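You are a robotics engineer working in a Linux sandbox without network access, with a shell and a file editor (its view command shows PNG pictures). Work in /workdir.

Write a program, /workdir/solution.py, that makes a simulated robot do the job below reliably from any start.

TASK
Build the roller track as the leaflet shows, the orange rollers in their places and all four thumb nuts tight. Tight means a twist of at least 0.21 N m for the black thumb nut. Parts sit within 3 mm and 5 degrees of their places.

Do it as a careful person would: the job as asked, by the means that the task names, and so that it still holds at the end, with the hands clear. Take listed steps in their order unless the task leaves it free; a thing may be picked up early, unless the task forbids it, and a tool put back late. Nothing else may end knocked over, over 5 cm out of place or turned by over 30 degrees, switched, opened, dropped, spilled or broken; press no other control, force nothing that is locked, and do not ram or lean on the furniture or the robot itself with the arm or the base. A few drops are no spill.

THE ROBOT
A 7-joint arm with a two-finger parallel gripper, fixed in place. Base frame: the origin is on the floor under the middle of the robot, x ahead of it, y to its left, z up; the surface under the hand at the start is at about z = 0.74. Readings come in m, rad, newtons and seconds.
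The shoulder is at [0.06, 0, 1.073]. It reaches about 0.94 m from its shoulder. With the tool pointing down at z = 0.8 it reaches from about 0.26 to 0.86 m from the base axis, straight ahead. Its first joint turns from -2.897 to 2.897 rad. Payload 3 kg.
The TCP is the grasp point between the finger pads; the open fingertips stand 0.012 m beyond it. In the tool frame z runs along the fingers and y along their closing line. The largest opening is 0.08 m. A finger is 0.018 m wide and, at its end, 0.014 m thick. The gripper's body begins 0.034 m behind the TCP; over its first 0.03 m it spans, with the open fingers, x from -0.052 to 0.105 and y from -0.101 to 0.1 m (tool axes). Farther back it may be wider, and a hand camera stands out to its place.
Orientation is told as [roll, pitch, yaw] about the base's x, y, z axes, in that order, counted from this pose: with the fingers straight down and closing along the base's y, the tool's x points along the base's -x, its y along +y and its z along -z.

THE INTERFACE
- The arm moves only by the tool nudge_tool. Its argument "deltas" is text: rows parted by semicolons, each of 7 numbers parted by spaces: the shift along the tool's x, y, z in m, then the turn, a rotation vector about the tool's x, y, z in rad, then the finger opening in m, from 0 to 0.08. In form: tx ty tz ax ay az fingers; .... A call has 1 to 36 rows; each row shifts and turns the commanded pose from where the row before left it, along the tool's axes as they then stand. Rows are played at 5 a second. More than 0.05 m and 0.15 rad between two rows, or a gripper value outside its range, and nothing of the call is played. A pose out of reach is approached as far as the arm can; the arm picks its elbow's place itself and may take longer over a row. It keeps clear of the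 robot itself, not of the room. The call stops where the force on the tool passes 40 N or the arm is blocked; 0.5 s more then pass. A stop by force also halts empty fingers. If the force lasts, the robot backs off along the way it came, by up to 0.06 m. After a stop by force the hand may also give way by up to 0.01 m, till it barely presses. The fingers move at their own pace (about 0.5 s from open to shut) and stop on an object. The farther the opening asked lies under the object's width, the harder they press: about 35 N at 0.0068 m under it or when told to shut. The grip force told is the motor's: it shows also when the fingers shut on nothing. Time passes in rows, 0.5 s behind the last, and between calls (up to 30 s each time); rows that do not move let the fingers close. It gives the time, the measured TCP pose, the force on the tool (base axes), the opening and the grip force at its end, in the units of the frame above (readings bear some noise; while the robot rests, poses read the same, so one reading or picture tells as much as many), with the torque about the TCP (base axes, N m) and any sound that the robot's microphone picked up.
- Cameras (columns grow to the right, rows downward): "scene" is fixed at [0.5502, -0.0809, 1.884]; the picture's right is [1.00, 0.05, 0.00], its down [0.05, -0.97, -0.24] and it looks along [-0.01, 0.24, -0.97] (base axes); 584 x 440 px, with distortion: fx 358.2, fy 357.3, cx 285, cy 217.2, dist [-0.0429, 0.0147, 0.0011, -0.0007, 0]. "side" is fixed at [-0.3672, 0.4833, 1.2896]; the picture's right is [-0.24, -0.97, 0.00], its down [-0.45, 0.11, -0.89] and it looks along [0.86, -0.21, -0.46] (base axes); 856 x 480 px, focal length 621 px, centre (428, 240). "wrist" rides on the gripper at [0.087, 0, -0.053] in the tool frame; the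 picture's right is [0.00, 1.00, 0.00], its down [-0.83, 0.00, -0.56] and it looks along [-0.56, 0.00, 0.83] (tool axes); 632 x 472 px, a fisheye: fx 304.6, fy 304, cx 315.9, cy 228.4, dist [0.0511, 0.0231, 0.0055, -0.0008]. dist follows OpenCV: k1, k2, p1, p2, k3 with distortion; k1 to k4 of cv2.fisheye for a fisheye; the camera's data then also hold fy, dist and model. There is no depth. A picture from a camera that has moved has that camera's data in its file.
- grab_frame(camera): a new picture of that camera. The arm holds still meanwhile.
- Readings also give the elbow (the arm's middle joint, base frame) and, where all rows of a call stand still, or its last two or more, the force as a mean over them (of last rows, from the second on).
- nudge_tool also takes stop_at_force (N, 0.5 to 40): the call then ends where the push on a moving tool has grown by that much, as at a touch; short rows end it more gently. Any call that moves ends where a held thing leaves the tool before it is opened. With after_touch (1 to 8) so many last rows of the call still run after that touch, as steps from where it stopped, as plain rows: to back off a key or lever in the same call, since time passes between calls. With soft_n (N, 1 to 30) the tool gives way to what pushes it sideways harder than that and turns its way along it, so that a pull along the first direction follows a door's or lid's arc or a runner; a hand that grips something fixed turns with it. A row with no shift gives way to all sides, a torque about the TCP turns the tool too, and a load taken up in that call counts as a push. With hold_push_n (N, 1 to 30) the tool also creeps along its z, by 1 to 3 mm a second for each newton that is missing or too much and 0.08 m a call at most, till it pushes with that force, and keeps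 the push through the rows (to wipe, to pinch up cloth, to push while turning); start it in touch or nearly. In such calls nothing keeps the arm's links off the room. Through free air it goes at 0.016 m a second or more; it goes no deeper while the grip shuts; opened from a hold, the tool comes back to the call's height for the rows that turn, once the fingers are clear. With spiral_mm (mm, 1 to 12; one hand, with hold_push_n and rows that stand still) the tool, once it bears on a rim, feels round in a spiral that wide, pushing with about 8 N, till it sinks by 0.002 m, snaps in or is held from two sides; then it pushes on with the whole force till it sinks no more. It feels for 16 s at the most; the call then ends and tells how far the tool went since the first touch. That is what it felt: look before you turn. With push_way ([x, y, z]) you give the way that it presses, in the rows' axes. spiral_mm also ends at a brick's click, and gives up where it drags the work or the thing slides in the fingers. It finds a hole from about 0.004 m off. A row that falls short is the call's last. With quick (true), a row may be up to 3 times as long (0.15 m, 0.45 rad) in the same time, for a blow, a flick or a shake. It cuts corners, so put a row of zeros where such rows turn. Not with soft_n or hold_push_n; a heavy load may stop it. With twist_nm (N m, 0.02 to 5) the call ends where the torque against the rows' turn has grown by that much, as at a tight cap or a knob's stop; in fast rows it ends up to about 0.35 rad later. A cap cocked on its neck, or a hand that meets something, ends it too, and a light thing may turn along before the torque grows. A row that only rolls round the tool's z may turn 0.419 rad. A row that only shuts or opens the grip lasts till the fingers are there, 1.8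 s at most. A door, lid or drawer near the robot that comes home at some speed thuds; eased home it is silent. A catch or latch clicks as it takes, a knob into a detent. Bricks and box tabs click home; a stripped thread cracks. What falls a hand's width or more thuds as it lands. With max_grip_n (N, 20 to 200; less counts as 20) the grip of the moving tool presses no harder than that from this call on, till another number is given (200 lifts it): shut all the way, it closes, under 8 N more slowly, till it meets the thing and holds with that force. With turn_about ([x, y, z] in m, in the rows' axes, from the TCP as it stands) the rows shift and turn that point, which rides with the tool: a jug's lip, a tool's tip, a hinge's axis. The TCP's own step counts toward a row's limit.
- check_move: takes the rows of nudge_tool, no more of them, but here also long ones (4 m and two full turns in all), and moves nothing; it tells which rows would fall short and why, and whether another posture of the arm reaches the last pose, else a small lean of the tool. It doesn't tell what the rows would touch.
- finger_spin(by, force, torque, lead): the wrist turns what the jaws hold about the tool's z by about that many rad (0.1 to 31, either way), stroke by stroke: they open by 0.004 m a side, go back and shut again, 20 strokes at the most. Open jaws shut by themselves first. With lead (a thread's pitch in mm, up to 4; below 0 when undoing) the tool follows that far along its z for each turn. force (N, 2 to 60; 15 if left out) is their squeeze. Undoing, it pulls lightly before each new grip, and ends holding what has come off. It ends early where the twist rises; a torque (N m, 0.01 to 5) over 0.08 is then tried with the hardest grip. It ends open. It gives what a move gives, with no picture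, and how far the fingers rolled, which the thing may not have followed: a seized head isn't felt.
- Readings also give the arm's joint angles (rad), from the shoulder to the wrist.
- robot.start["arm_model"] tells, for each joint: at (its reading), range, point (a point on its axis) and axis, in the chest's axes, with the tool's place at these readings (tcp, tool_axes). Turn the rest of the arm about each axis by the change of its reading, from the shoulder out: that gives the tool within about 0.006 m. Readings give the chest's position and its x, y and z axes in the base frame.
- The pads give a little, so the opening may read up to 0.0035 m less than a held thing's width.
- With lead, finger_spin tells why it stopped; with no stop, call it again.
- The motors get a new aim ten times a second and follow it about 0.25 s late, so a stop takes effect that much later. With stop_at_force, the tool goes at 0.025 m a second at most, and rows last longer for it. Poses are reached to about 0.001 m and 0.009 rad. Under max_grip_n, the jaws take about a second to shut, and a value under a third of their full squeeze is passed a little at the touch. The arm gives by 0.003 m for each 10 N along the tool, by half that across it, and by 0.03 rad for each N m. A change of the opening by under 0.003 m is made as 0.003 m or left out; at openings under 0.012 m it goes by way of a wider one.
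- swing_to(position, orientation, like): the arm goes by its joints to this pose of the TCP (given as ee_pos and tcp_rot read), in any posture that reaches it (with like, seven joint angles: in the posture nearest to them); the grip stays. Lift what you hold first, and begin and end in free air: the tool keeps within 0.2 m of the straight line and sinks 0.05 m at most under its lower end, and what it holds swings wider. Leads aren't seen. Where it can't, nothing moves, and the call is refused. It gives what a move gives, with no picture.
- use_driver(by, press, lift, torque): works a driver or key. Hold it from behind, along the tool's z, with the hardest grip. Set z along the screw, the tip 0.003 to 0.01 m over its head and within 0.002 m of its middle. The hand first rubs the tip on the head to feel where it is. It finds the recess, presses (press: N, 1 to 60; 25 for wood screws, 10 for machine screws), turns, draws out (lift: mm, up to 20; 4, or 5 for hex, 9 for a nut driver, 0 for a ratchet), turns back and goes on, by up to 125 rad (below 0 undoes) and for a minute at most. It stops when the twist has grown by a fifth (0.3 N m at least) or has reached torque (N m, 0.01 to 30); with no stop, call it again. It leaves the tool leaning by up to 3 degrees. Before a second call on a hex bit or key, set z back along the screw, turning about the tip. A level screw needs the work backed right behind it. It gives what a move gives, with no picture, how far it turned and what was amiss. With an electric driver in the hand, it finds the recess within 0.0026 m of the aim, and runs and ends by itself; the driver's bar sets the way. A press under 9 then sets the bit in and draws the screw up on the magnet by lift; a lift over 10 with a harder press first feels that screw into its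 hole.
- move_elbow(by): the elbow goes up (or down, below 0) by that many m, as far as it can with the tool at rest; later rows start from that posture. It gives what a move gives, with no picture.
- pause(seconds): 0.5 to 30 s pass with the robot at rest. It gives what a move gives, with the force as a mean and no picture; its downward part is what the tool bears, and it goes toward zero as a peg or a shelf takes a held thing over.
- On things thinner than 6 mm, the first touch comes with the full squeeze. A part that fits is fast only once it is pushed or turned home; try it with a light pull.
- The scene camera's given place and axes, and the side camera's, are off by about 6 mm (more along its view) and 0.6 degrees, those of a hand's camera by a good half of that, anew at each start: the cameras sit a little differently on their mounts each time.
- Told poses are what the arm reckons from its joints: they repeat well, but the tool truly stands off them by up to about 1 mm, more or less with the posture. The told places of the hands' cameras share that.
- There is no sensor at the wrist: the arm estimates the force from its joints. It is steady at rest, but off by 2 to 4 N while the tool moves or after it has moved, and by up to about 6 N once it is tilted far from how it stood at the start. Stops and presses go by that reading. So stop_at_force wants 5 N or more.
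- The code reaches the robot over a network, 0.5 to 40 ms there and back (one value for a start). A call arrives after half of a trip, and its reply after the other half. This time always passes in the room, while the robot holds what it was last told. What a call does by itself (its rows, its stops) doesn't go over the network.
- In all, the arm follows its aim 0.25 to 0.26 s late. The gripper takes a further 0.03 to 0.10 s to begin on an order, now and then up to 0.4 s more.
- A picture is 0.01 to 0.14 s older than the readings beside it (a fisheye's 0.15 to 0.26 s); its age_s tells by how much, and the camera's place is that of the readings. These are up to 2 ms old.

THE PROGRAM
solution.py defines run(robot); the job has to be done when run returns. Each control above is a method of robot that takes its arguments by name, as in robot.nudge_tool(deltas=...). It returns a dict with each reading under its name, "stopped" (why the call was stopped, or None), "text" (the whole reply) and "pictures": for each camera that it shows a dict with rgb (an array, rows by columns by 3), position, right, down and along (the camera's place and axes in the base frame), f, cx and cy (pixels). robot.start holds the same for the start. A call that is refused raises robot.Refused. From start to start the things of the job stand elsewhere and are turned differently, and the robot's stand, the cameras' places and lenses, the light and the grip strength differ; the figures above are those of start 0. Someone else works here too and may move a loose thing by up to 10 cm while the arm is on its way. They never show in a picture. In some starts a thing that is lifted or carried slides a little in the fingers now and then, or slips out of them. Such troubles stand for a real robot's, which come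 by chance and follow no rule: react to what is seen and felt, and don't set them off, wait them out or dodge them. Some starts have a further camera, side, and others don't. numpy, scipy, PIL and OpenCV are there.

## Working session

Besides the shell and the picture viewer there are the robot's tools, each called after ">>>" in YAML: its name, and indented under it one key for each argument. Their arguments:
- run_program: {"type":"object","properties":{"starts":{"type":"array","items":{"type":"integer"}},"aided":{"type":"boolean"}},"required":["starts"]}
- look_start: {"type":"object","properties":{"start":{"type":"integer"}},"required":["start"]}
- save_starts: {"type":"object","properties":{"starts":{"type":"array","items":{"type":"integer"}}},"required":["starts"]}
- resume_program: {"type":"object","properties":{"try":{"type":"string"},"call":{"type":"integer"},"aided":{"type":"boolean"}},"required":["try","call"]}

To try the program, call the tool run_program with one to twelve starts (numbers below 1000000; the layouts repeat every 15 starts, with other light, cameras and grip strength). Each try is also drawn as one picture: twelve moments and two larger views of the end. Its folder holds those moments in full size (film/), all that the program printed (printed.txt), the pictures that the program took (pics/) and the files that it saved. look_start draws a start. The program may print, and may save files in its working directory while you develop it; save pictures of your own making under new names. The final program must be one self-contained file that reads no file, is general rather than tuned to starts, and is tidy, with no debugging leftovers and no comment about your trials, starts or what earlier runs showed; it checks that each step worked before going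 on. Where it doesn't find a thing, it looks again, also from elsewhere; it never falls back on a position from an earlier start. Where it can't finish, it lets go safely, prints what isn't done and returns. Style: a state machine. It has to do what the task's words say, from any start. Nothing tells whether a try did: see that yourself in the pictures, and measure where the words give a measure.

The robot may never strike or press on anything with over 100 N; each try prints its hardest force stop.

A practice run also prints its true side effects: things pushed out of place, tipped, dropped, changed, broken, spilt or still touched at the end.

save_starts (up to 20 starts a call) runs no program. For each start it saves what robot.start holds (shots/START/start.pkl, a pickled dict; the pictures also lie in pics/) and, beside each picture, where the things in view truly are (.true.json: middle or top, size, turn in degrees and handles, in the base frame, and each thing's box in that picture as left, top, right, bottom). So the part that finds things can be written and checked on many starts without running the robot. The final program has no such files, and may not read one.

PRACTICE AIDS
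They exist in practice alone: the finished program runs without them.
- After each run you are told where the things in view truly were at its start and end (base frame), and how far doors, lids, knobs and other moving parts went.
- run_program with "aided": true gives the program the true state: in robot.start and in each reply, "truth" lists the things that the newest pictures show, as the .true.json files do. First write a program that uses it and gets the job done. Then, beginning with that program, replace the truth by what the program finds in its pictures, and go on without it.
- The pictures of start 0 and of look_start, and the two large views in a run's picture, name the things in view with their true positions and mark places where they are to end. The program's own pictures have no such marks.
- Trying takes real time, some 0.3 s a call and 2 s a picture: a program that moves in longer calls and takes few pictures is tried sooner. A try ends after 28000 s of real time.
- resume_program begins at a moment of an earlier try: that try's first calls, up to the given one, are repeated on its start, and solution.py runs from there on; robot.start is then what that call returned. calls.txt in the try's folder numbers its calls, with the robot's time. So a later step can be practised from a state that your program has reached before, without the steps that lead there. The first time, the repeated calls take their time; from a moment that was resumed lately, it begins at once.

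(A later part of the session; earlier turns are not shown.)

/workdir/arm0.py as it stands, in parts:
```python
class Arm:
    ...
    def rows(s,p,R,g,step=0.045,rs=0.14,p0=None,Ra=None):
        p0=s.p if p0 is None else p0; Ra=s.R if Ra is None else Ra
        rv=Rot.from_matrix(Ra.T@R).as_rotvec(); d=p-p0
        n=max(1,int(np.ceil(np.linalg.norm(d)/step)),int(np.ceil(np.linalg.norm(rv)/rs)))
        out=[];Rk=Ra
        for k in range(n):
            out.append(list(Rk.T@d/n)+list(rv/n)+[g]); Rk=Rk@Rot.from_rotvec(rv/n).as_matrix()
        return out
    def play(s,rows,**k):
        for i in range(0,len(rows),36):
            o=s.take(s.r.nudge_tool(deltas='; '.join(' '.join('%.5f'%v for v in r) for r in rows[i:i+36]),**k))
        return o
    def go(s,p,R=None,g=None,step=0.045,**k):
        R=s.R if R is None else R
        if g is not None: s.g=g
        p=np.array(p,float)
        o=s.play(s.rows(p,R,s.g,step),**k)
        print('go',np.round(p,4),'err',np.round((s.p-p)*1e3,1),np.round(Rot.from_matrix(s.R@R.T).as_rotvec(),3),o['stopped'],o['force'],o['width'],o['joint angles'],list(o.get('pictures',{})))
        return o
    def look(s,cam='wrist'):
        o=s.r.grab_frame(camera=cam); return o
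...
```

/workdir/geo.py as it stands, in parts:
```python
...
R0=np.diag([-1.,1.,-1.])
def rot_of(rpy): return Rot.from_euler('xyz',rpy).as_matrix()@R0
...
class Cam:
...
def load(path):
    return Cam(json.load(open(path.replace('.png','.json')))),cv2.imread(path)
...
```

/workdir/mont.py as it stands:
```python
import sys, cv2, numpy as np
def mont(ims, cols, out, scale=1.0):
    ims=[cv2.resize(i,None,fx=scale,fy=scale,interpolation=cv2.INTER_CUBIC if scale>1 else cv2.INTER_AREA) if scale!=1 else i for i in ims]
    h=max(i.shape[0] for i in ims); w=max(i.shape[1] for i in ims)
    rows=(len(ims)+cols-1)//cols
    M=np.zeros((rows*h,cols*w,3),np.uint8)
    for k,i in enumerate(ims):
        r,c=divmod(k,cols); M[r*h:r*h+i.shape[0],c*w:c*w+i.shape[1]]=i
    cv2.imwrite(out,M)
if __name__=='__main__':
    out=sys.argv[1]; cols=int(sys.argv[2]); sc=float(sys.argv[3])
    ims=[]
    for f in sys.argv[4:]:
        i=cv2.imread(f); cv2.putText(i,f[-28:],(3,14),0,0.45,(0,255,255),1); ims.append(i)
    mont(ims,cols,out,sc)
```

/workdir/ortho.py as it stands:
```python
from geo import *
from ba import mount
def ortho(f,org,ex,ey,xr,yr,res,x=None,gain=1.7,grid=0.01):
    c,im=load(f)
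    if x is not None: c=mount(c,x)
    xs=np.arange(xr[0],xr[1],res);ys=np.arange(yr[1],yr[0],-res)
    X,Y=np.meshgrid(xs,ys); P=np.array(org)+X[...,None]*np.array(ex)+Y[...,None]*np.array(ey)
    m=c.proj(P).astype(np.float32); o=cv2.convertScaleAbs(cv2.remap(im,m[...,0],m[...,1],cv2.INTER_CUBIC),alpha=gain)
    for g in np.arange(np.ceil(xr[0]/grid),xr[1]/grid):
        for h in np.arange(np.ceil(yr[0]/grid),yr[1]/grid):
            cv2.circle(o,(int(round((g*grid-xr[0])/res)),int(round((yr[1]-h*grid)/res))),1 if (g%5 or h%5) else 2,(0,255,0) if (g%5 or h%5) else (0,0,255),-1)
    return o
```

View /workdir/v/a.png

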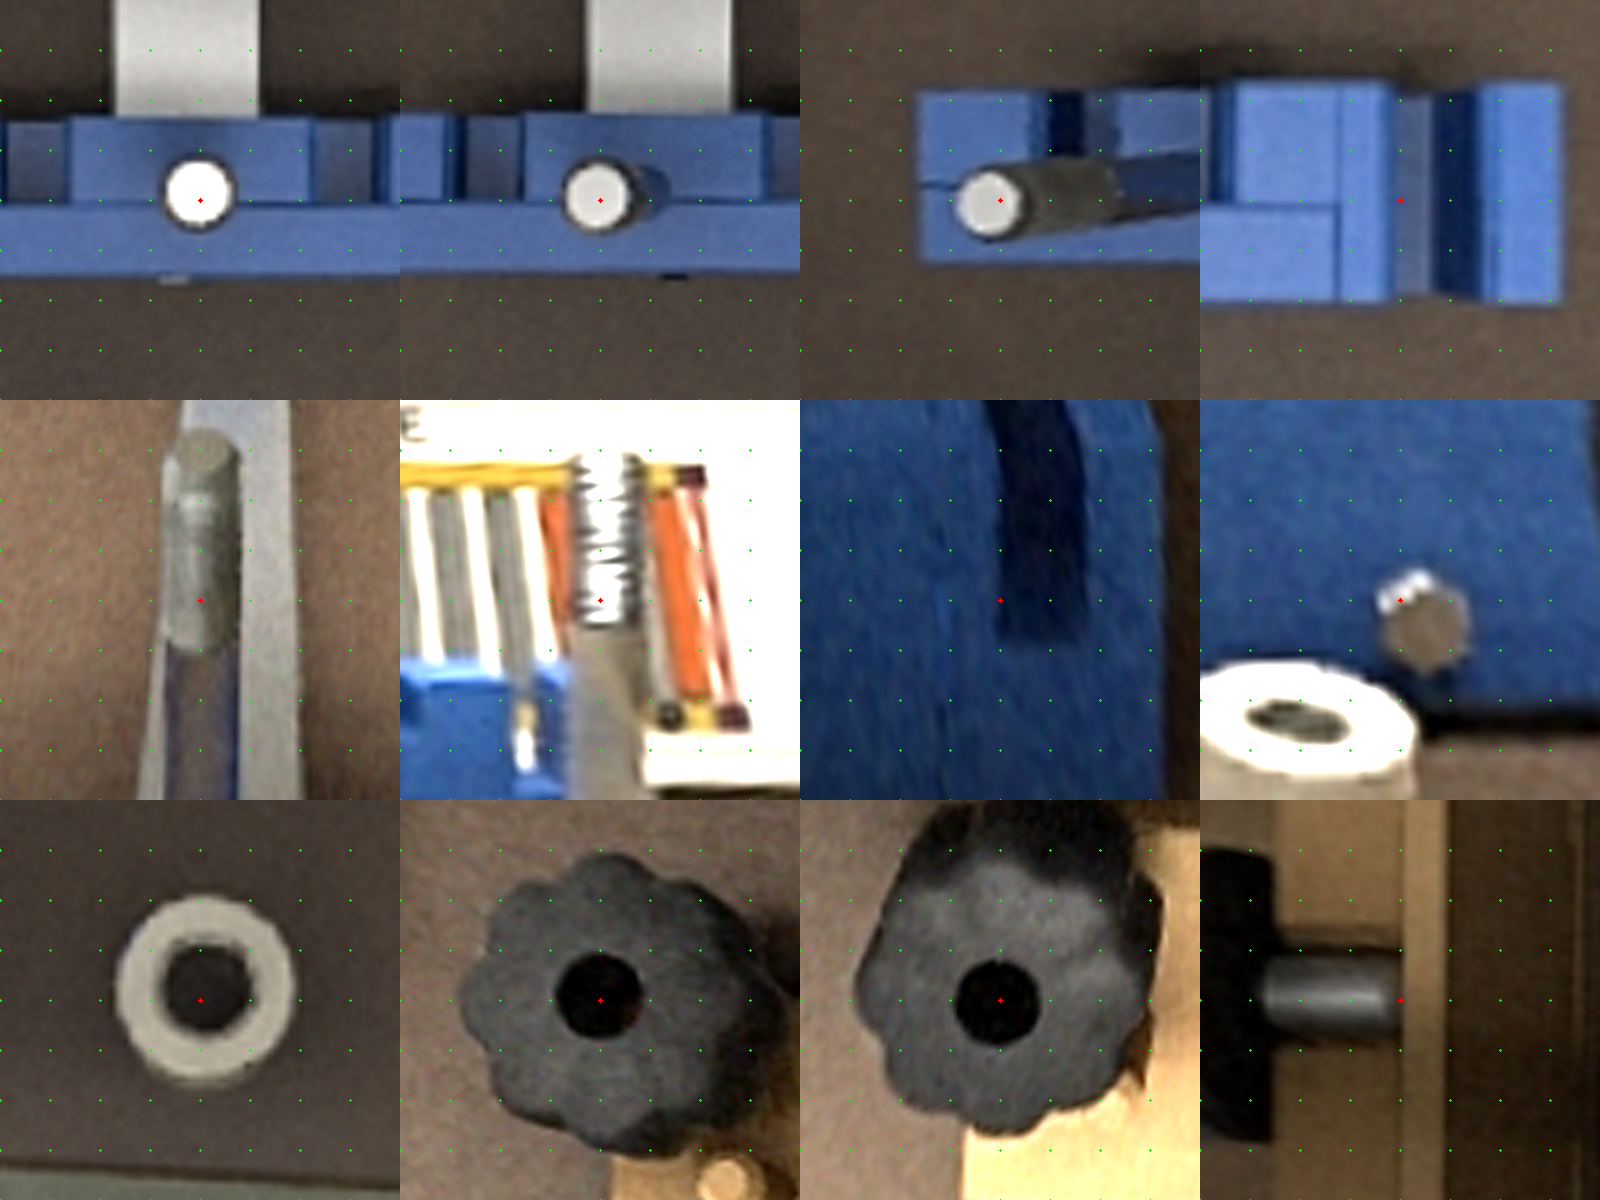

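View /workdir/v/b.png

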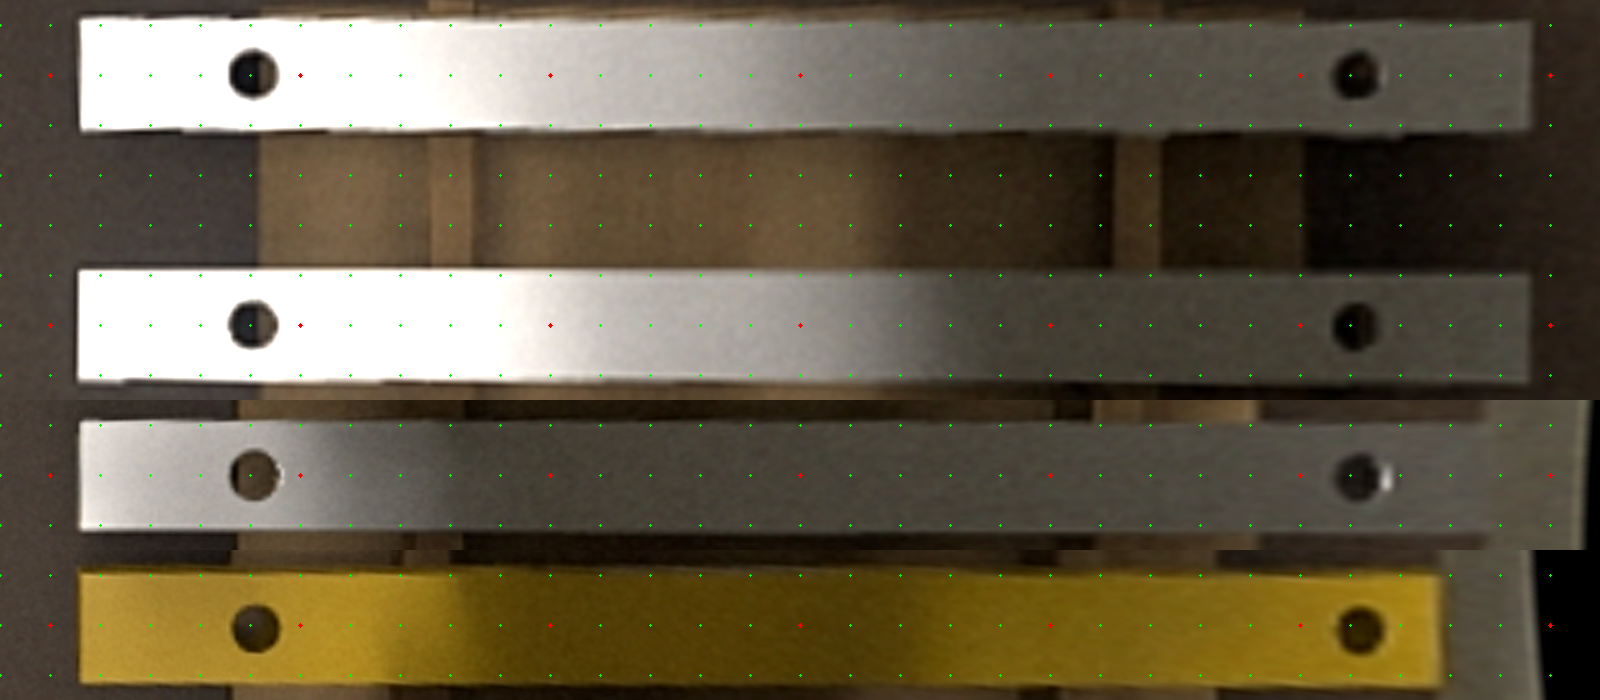

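```bash
cd /workdir
cat > reach.py <<'E'
import json,glob,numpy as np
from geo import *
S=np.array([.06,0,1.073])
def slack(p,R):
    d=p-0.207*R[:,2]-S; ax=d@R[:,2]; ip=np.sqrt(d@d-ax*ax); return 0.7194-np.hypot(ip-.088,ax)
def down(yaw,pitch=0.0): return Rot.from_euler('z',yaw).as_matrix()@Rot.from_euler('y',pitch).as_matrix()@R0
for s in range(15):
    T=json.load(open(f'shots/{s}/pics/000_scene.true.json'))['things']+json.load(open(f'shots/{s}/pics/000_side.true.json'))['things']
    f=[t for t in T if 'frame' in t['name']][0]; a=np.radians(f['yaw']); ex=np.array([np.cos(a),np.sin(a),0]);ey=np.array([-ex[1],ex[0],0]);c=np.array(f['centre']);c[2]=.84
    st=[round(1e3*slack(c+ex*x+ey*y,down(0))) for x in(-.119,.101) for y in(-.103,.103)]
    out=[]
    for nm,dz in(('stop',.035),('rail',.005),('grey',.005)):
        t=max([t for t in T if nm in t['name']],key=lambda t:np.hypot(t['centre'][0]-.06,t['centre'][1])); p=np.array(t['centre'])+[0,0,dz]; y=np.radians(t['yaw']+(90 if nm=='grey' else 0))
        az=np.arctan2(p[1],p[0]-.06); 
        if np.cos(y-az)<0:y+=np.pi
        out.append((nm,round(np.degrees((y-az+np.pi)%(2*np.pi)-np.pi)),[round(1e3*slack(p,down(y,-np.radians(b)))) for b in(0,15,25,35)]))
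    print(s,round(np.hypot(c[0]-.06,c[1]),3),st,out)
E
python3 reach.py
cat > ex1.py <<'E'
def run(robot):
    a=Arm(robot)
    c=Cam(robot.start['pictures']['side']); al=c.R[2]; yaw=np.arctan2(al[1],al[0])
    a.go([0.3,0.4,1.1],down(1.0))
    p=np.array([-0.08,0.42,1.16])
    def shot(p,R,g=0.08):
        a.go(p,R,g); a.play([[0]*6+[g]]*3); a.look('side'); print('POSE',a.p.tolist(),a.o['tcp_rot'])
    a.go([0.1,0.45,1.16],down(1.5))
    shot(p,down(yaw+np.pi/2)); shot(p,down(yaw+np.pi/2,0),0.03); a.look()
    shot(p,down(yaw+np.pi),0.03)
    shot(p,down(yaw+np.pi),0.0); a.look()
    shot(p,down(yaw+np.pi/2),0.03)
    shot(p,down(yaw),0.03)
    a.go([0.3,0.4,1.1],down(1.0))
    for t in ([0.9,0.3,0.84],[0.82,0.25,0.84]):
        print(robot.check_move(deltas='; '.join(' '.join('%.4f'%v for v in r) for r in a.rows(np.array(t),down(0.4),0.08,step=9,rs=9)))['text'])
E
cat geo.py arm0.py ex1.py > solution.py
```

```text
0 0.613 [322, 118, 245, 61] [('stop', 33, [10, 50, 71, 87]), ('rail', 30, [31, 70, 89, 103]), ('grey', 77, [73, 81, 83, 83])]
1 0.703 [216, 10, 179, -18] [('stop', 59, [-65, -40, -27, -17]), ('rail', 57, [-25, -1, 11, 20]), ('grey', 80, [-48, -42, -41, -42])]
2 0.573 [309, 112, 336, 131] [('stop', 44, [137, 171, 188, 201]), ('rail', 38, [105, 139, 155, 166]), ('grey', 73, [110, 122, 126, 127])]
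3 0.655 [65, 270, 26, 218] [('stop', 54, [11, 39, 53, 64]), ('rail', 52, [47, 75, 88, 98]), ('grey', 67, [35, 51, 59, 63])]
4 0.552 [361, 156, 329, 134] [('stop', 39, [81, 117, 137, 151]), ('rail', 40, [118, 151, 168, 179]), ('grey', 64, [66, 84, 93, 98])]
5 0.609 [311, 105, 266, 73] [('stop', 37, [5, 44, 64, 79]), ('rail', 33, [31, 68, 87, 100]), ('grey', 69, [94, 109, 115, 118])]
6 0.618 [271, 71, 288, 83] [('stop', 58, [49, 73, 86, 95]), ('rail', 56, [86, 111, 122, 130]), ('grey', 56, [26, 50, 63, 71])]
7 0.629 [306, 102, 230, 46] [('stop', 34, [62, 101, 121, 137]), ('rail', 31, [83, 121, 140, 153]), ('grey', 74, [-6, 5, 9, 10])]
8 0.569 [325, 124, 329, 127] [('stop', 39, [163, 200, 218, 232]), ('rail', 35, [188, 223, 240, 250]), ('grey', 59, [91, 113, 124, 131])]
9 0.65 [14, 190, 86, 286] [('stop', 48, [20, 52, 68, 81]), ('rail', 46, [-59, -28, -12, -1]), ('grey', 80, [47, 53, 54, 52])]
10 0.72 [198, -7, 163, -34] [('stop', 23, [-21, 23, 46, 63]), ('rail', 19, [-7, 35, 56, 71]), ('grey', 60, [12, 34, 44, 52])]
11 0.681 [219, 15, 218, 15] [('stop', 36, [70, 108, 128, 143]), ('rail', 29, [87, 125, 144, 157]), ('grey', 61, [-44, -22, -12, -4])]
12 0.616 [56, 243, 106, 311] [('stop', 62, [38, 60, 71, 78]), ('rail', 60, [78, 99, 109, 116]), ('grey', 78, [-39, -32, -29, -29])]
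13 0.631 [297, 92, 238, 48] [('stop', 28, [-43, 0, 22, 39]), ('rail', 25, [-24, 17, 38, 52]), ('grey', 75, [82, 92, 95, 95])]
14 0.627 [280, 76, 262, 63] [('stop', 46, [37, 69, 87, 100]), ('rail', 43, [67, 99, 115, 127]), ('grey', 62, [109, 129, 138, 144])]
```

>>> run_program:
  starts: [0]
  aided: true

```text
start 0: the program ran to its end; ended at 27 s after 25 calls; force stops 0; side effects: none; picture: runs/006_start0/film.png
truly, at the start (base frame, m): track frame middle [0.593, 0.303, 0.789], turned -42.0 degrees; grey track roller middle [0.248, 0.436, 0.766], turned 46.0 degrees; grey track roller middle [0.31, 0.499, 0.766], turned 46.0 degrees; grey track roller middle [0.341, 0.53, 0.766], turned 46.0 degrees; grey track roller middle [0.402, 0.593, 0.766], turned 46.0 degrees; orange brake roller middle [0.279, 0.468, 0.766], turned 46.0 degrees; grey track roller middle [0.433, 0.625, 0.766], turned 46.0 degrees; orange brake roller middle [0.372, 0.562, 0.766], turned 46.0 degrees; axle keeper middle [0.757, 0.104, 0.757], turned 28.0 degrees; yellow guide rail middle [0.804, 0.016, 0.76], turned 28.0 degrees; axle keeper middle [0.781, 0.06, 0.757], turned 28.0 degrees; yellow guide rail middle [0.828, -0.028, 0.76], turned 28.0 degrees; red end stop middle [0.852, -0.075, 0.784], turned 28.0 degrees; white spacer middle [0.483, 0.067, 0.751], turned -81.0 degrees; white spacer middle [0.479, 0.196, 0.749], turned -43.0 degrees; white spacer middle [0.55, 0.136, 0.751], turned 137.0 degrees
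truly, at the end (base frame, m): track frame middle [0.593, 0.303, 0.789], turned -42.0 degrees; grey track roller middle [0.248, 0.436, 0.766], turned 46.0 degrees; grey track roller middle [0.31, 0.499, 0.766], turned 46.0 degrees; grey track roller middle [0.341, 0.53, 0.766], turned 46.0 degrees; grey track roller middle [0.402, 0.593, 0.766], turned 46.0 degrees; orange brake roller middle [0.279, 0.468, 0.766], turned 46.0 degrees; grey track roller middle [0.433, 0.625, 0.766], turned 46.0 degrees; orange brake roller middle [0.372, 0.562, 0.766], turned 46.0 degrees; axle keeper middle [0.757, 0.104, 0.757], turned 28.0 degrees; yellow guide rail middle [0.804, 0.016, 0.76], turned 28.0 degrees; axle keeper middle [0.781, 0.06, 0.757], turned 28.0 degrees; yellow guide rail middle [0.828, -0.028, 0.76], turned 28.0 degrees; red end stop middle [0.852, -0.075, 0.784], turned 28.0 degrees; white spacer middle [0.483, 0.067, 0.751], turned -81.0 degrees; white spacer middle [0.479, 0.196, 0.749], turned -43.0 degrees; white spacer middle [0.55, 0.136, 0.751], turned 137.0 degrees
go [0.3 0.4 1.1] err [-0.2  0.3 -0.5] [ 0.003 -0.004 -0.002] None [-1.1, -1.0, 0.2] 0.0799 [0.808, -0.274, 0.209, 2.29, 0.059, 1.117, -0.016] []
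go [0.1  0.45 1.16] err [ 0.4 -1.1  1.3] [-0.002  0.004  0.001] None [0.7, -0.1, 0.5] 0.0799 [1.025, -0.375, 0.394, 2.199, 0.15, 1.297, -0.148] []
go [-0.08  0.42  1.16] err [-0.3  0.4 -0.4] [ 0.001 -0.005  0.002] None [-0.7, -0.4, 0.6] 0.0799 [1.401, -0.407, 0.424, 2.225, 0.164, 1.295, 0.417] []
POSE [-0.0799, 0.4203, 1.1597] [0.0, 0.0, 1.332]
go [-0.08  0.42  1.16] err [ 0.1  0.3 -0.3] [0.    0.    0.002] None [-0.5, -0.6, 0.3] 0.03 [1.403, -0.408, 0.421, 2.227, 0.169, 1.295, 0.415] []
POSE [-0.0799, 0.4203, 1.1597] [0.0, 0.0, 1.332]
go [-0.08  0.42  1.16] err [-0.2  0.5 -0.4] [ 0.     0.    -0.001] None [-0.3, -0.7, 0.9] 0.03 [1.651, -0.377, 0.209, 2.229, 0.08, 1.283, -1.075] []
POSE [-0.0802, 0.4205, 1.1596] [0.0, 0.0, 2.894]
go [-0.08  0.42  1.16] err [ 0.2 -0.9  0.4] [0.    0.    0.003] None [-0.8, -0.8, 0.5] 0.0 [1.651, -0.38, 0.209, 2.229, 0.08, 1.286, -1.079] []
POSE [-0.0799, 0.4192, 1.1604] [0.0, 0.0, 2.903]
go [-0.08  0.42  1.16] err [0.4 0.9 0.3] [ 0.     0.    -0.002] None [-0.8, 0.5, 0.2] 0.03 [1.4, -0.407, 0.422, 2.222, 0.169, 1.297, 0.417] []
POSE [-0.0798, 0.4209, 1.1601] [0.0, 0.0, 1.33]
go [-0.08  0.42  1.16] err [-0.2 -0.3  0.5] [-0.    -0.002 -0.005] None [-0.8, 0.1, -1.0] 0.03 [1.415, -0.407, 0.412, 2.225, 0.164, 1.297, 1.998] []
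POSE [-0.08, 0.4199, 1.1604] [-0.002, 0.0, -0.241]
go [0.3 0.4 1.1] err [0.5 0.1 0.1] [-0.001  0.003  0.002] None [-0.6, -0.6, -1.3] 0.03 [1.34, -0.274, -0.29, 2.281, -0.084, 1.129, 0.096] []
would fall short: row 1 (row 1: the arm is stretched; short by 0.106 m and 0.105 rad; no clear posture reaches the last pose from here)
every row is in reach
```

```bash
cd /workdir; ls runs/006_start0/pics/*.png | xargs -n1 basename | tr '\n' ' '; python3 -c "
from ortho import *
from mont import mont
import glob
fs=sorted(glob.glob('runs/006_start0/pics/*_side.png'))[1:]
ws=sorted(glob.glob('runs/006_start0/pics/*_wrist.png'))[1:]
p=np.array([-.08,.42,1.16]);ims=[]
for f,y,ax in ((fs[1],1.332,0),(fs[2],2.894,1),(fs[5],-.241,1)):
    R=rot_of([0,0,y]); ims.append(ortho(f,p,R[:,ax]*(1 if ax==0 else 1),[0,0,1],(-.11,.13),(-.03,.16),.0004,None,1.8))
for w in ws: ims.append(cv2.convertScaleAbs(cv2.resize(cv2.imread(w)[280:470,196:436],None,fx=2.5,fy=2.5,interpolation=cv2.INTER_CUBIC),alpha=2.5))
R=rot_of([0,0,2.894]);ims.append(ortho(fs[2],p,R[:,1],[0,0,1],(-.04,.04),(-.02,.04),.000135,None,2.5,.005))
mont(ims,3,'v/a.png')
"
```

```text
000_scene.png 000_side.png 000_wrist.png 006_side.png 009_side.png 010_wrist.png 014_side.png 017_side.png 018_wrist.png 022_side.png 026_side.png 
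```

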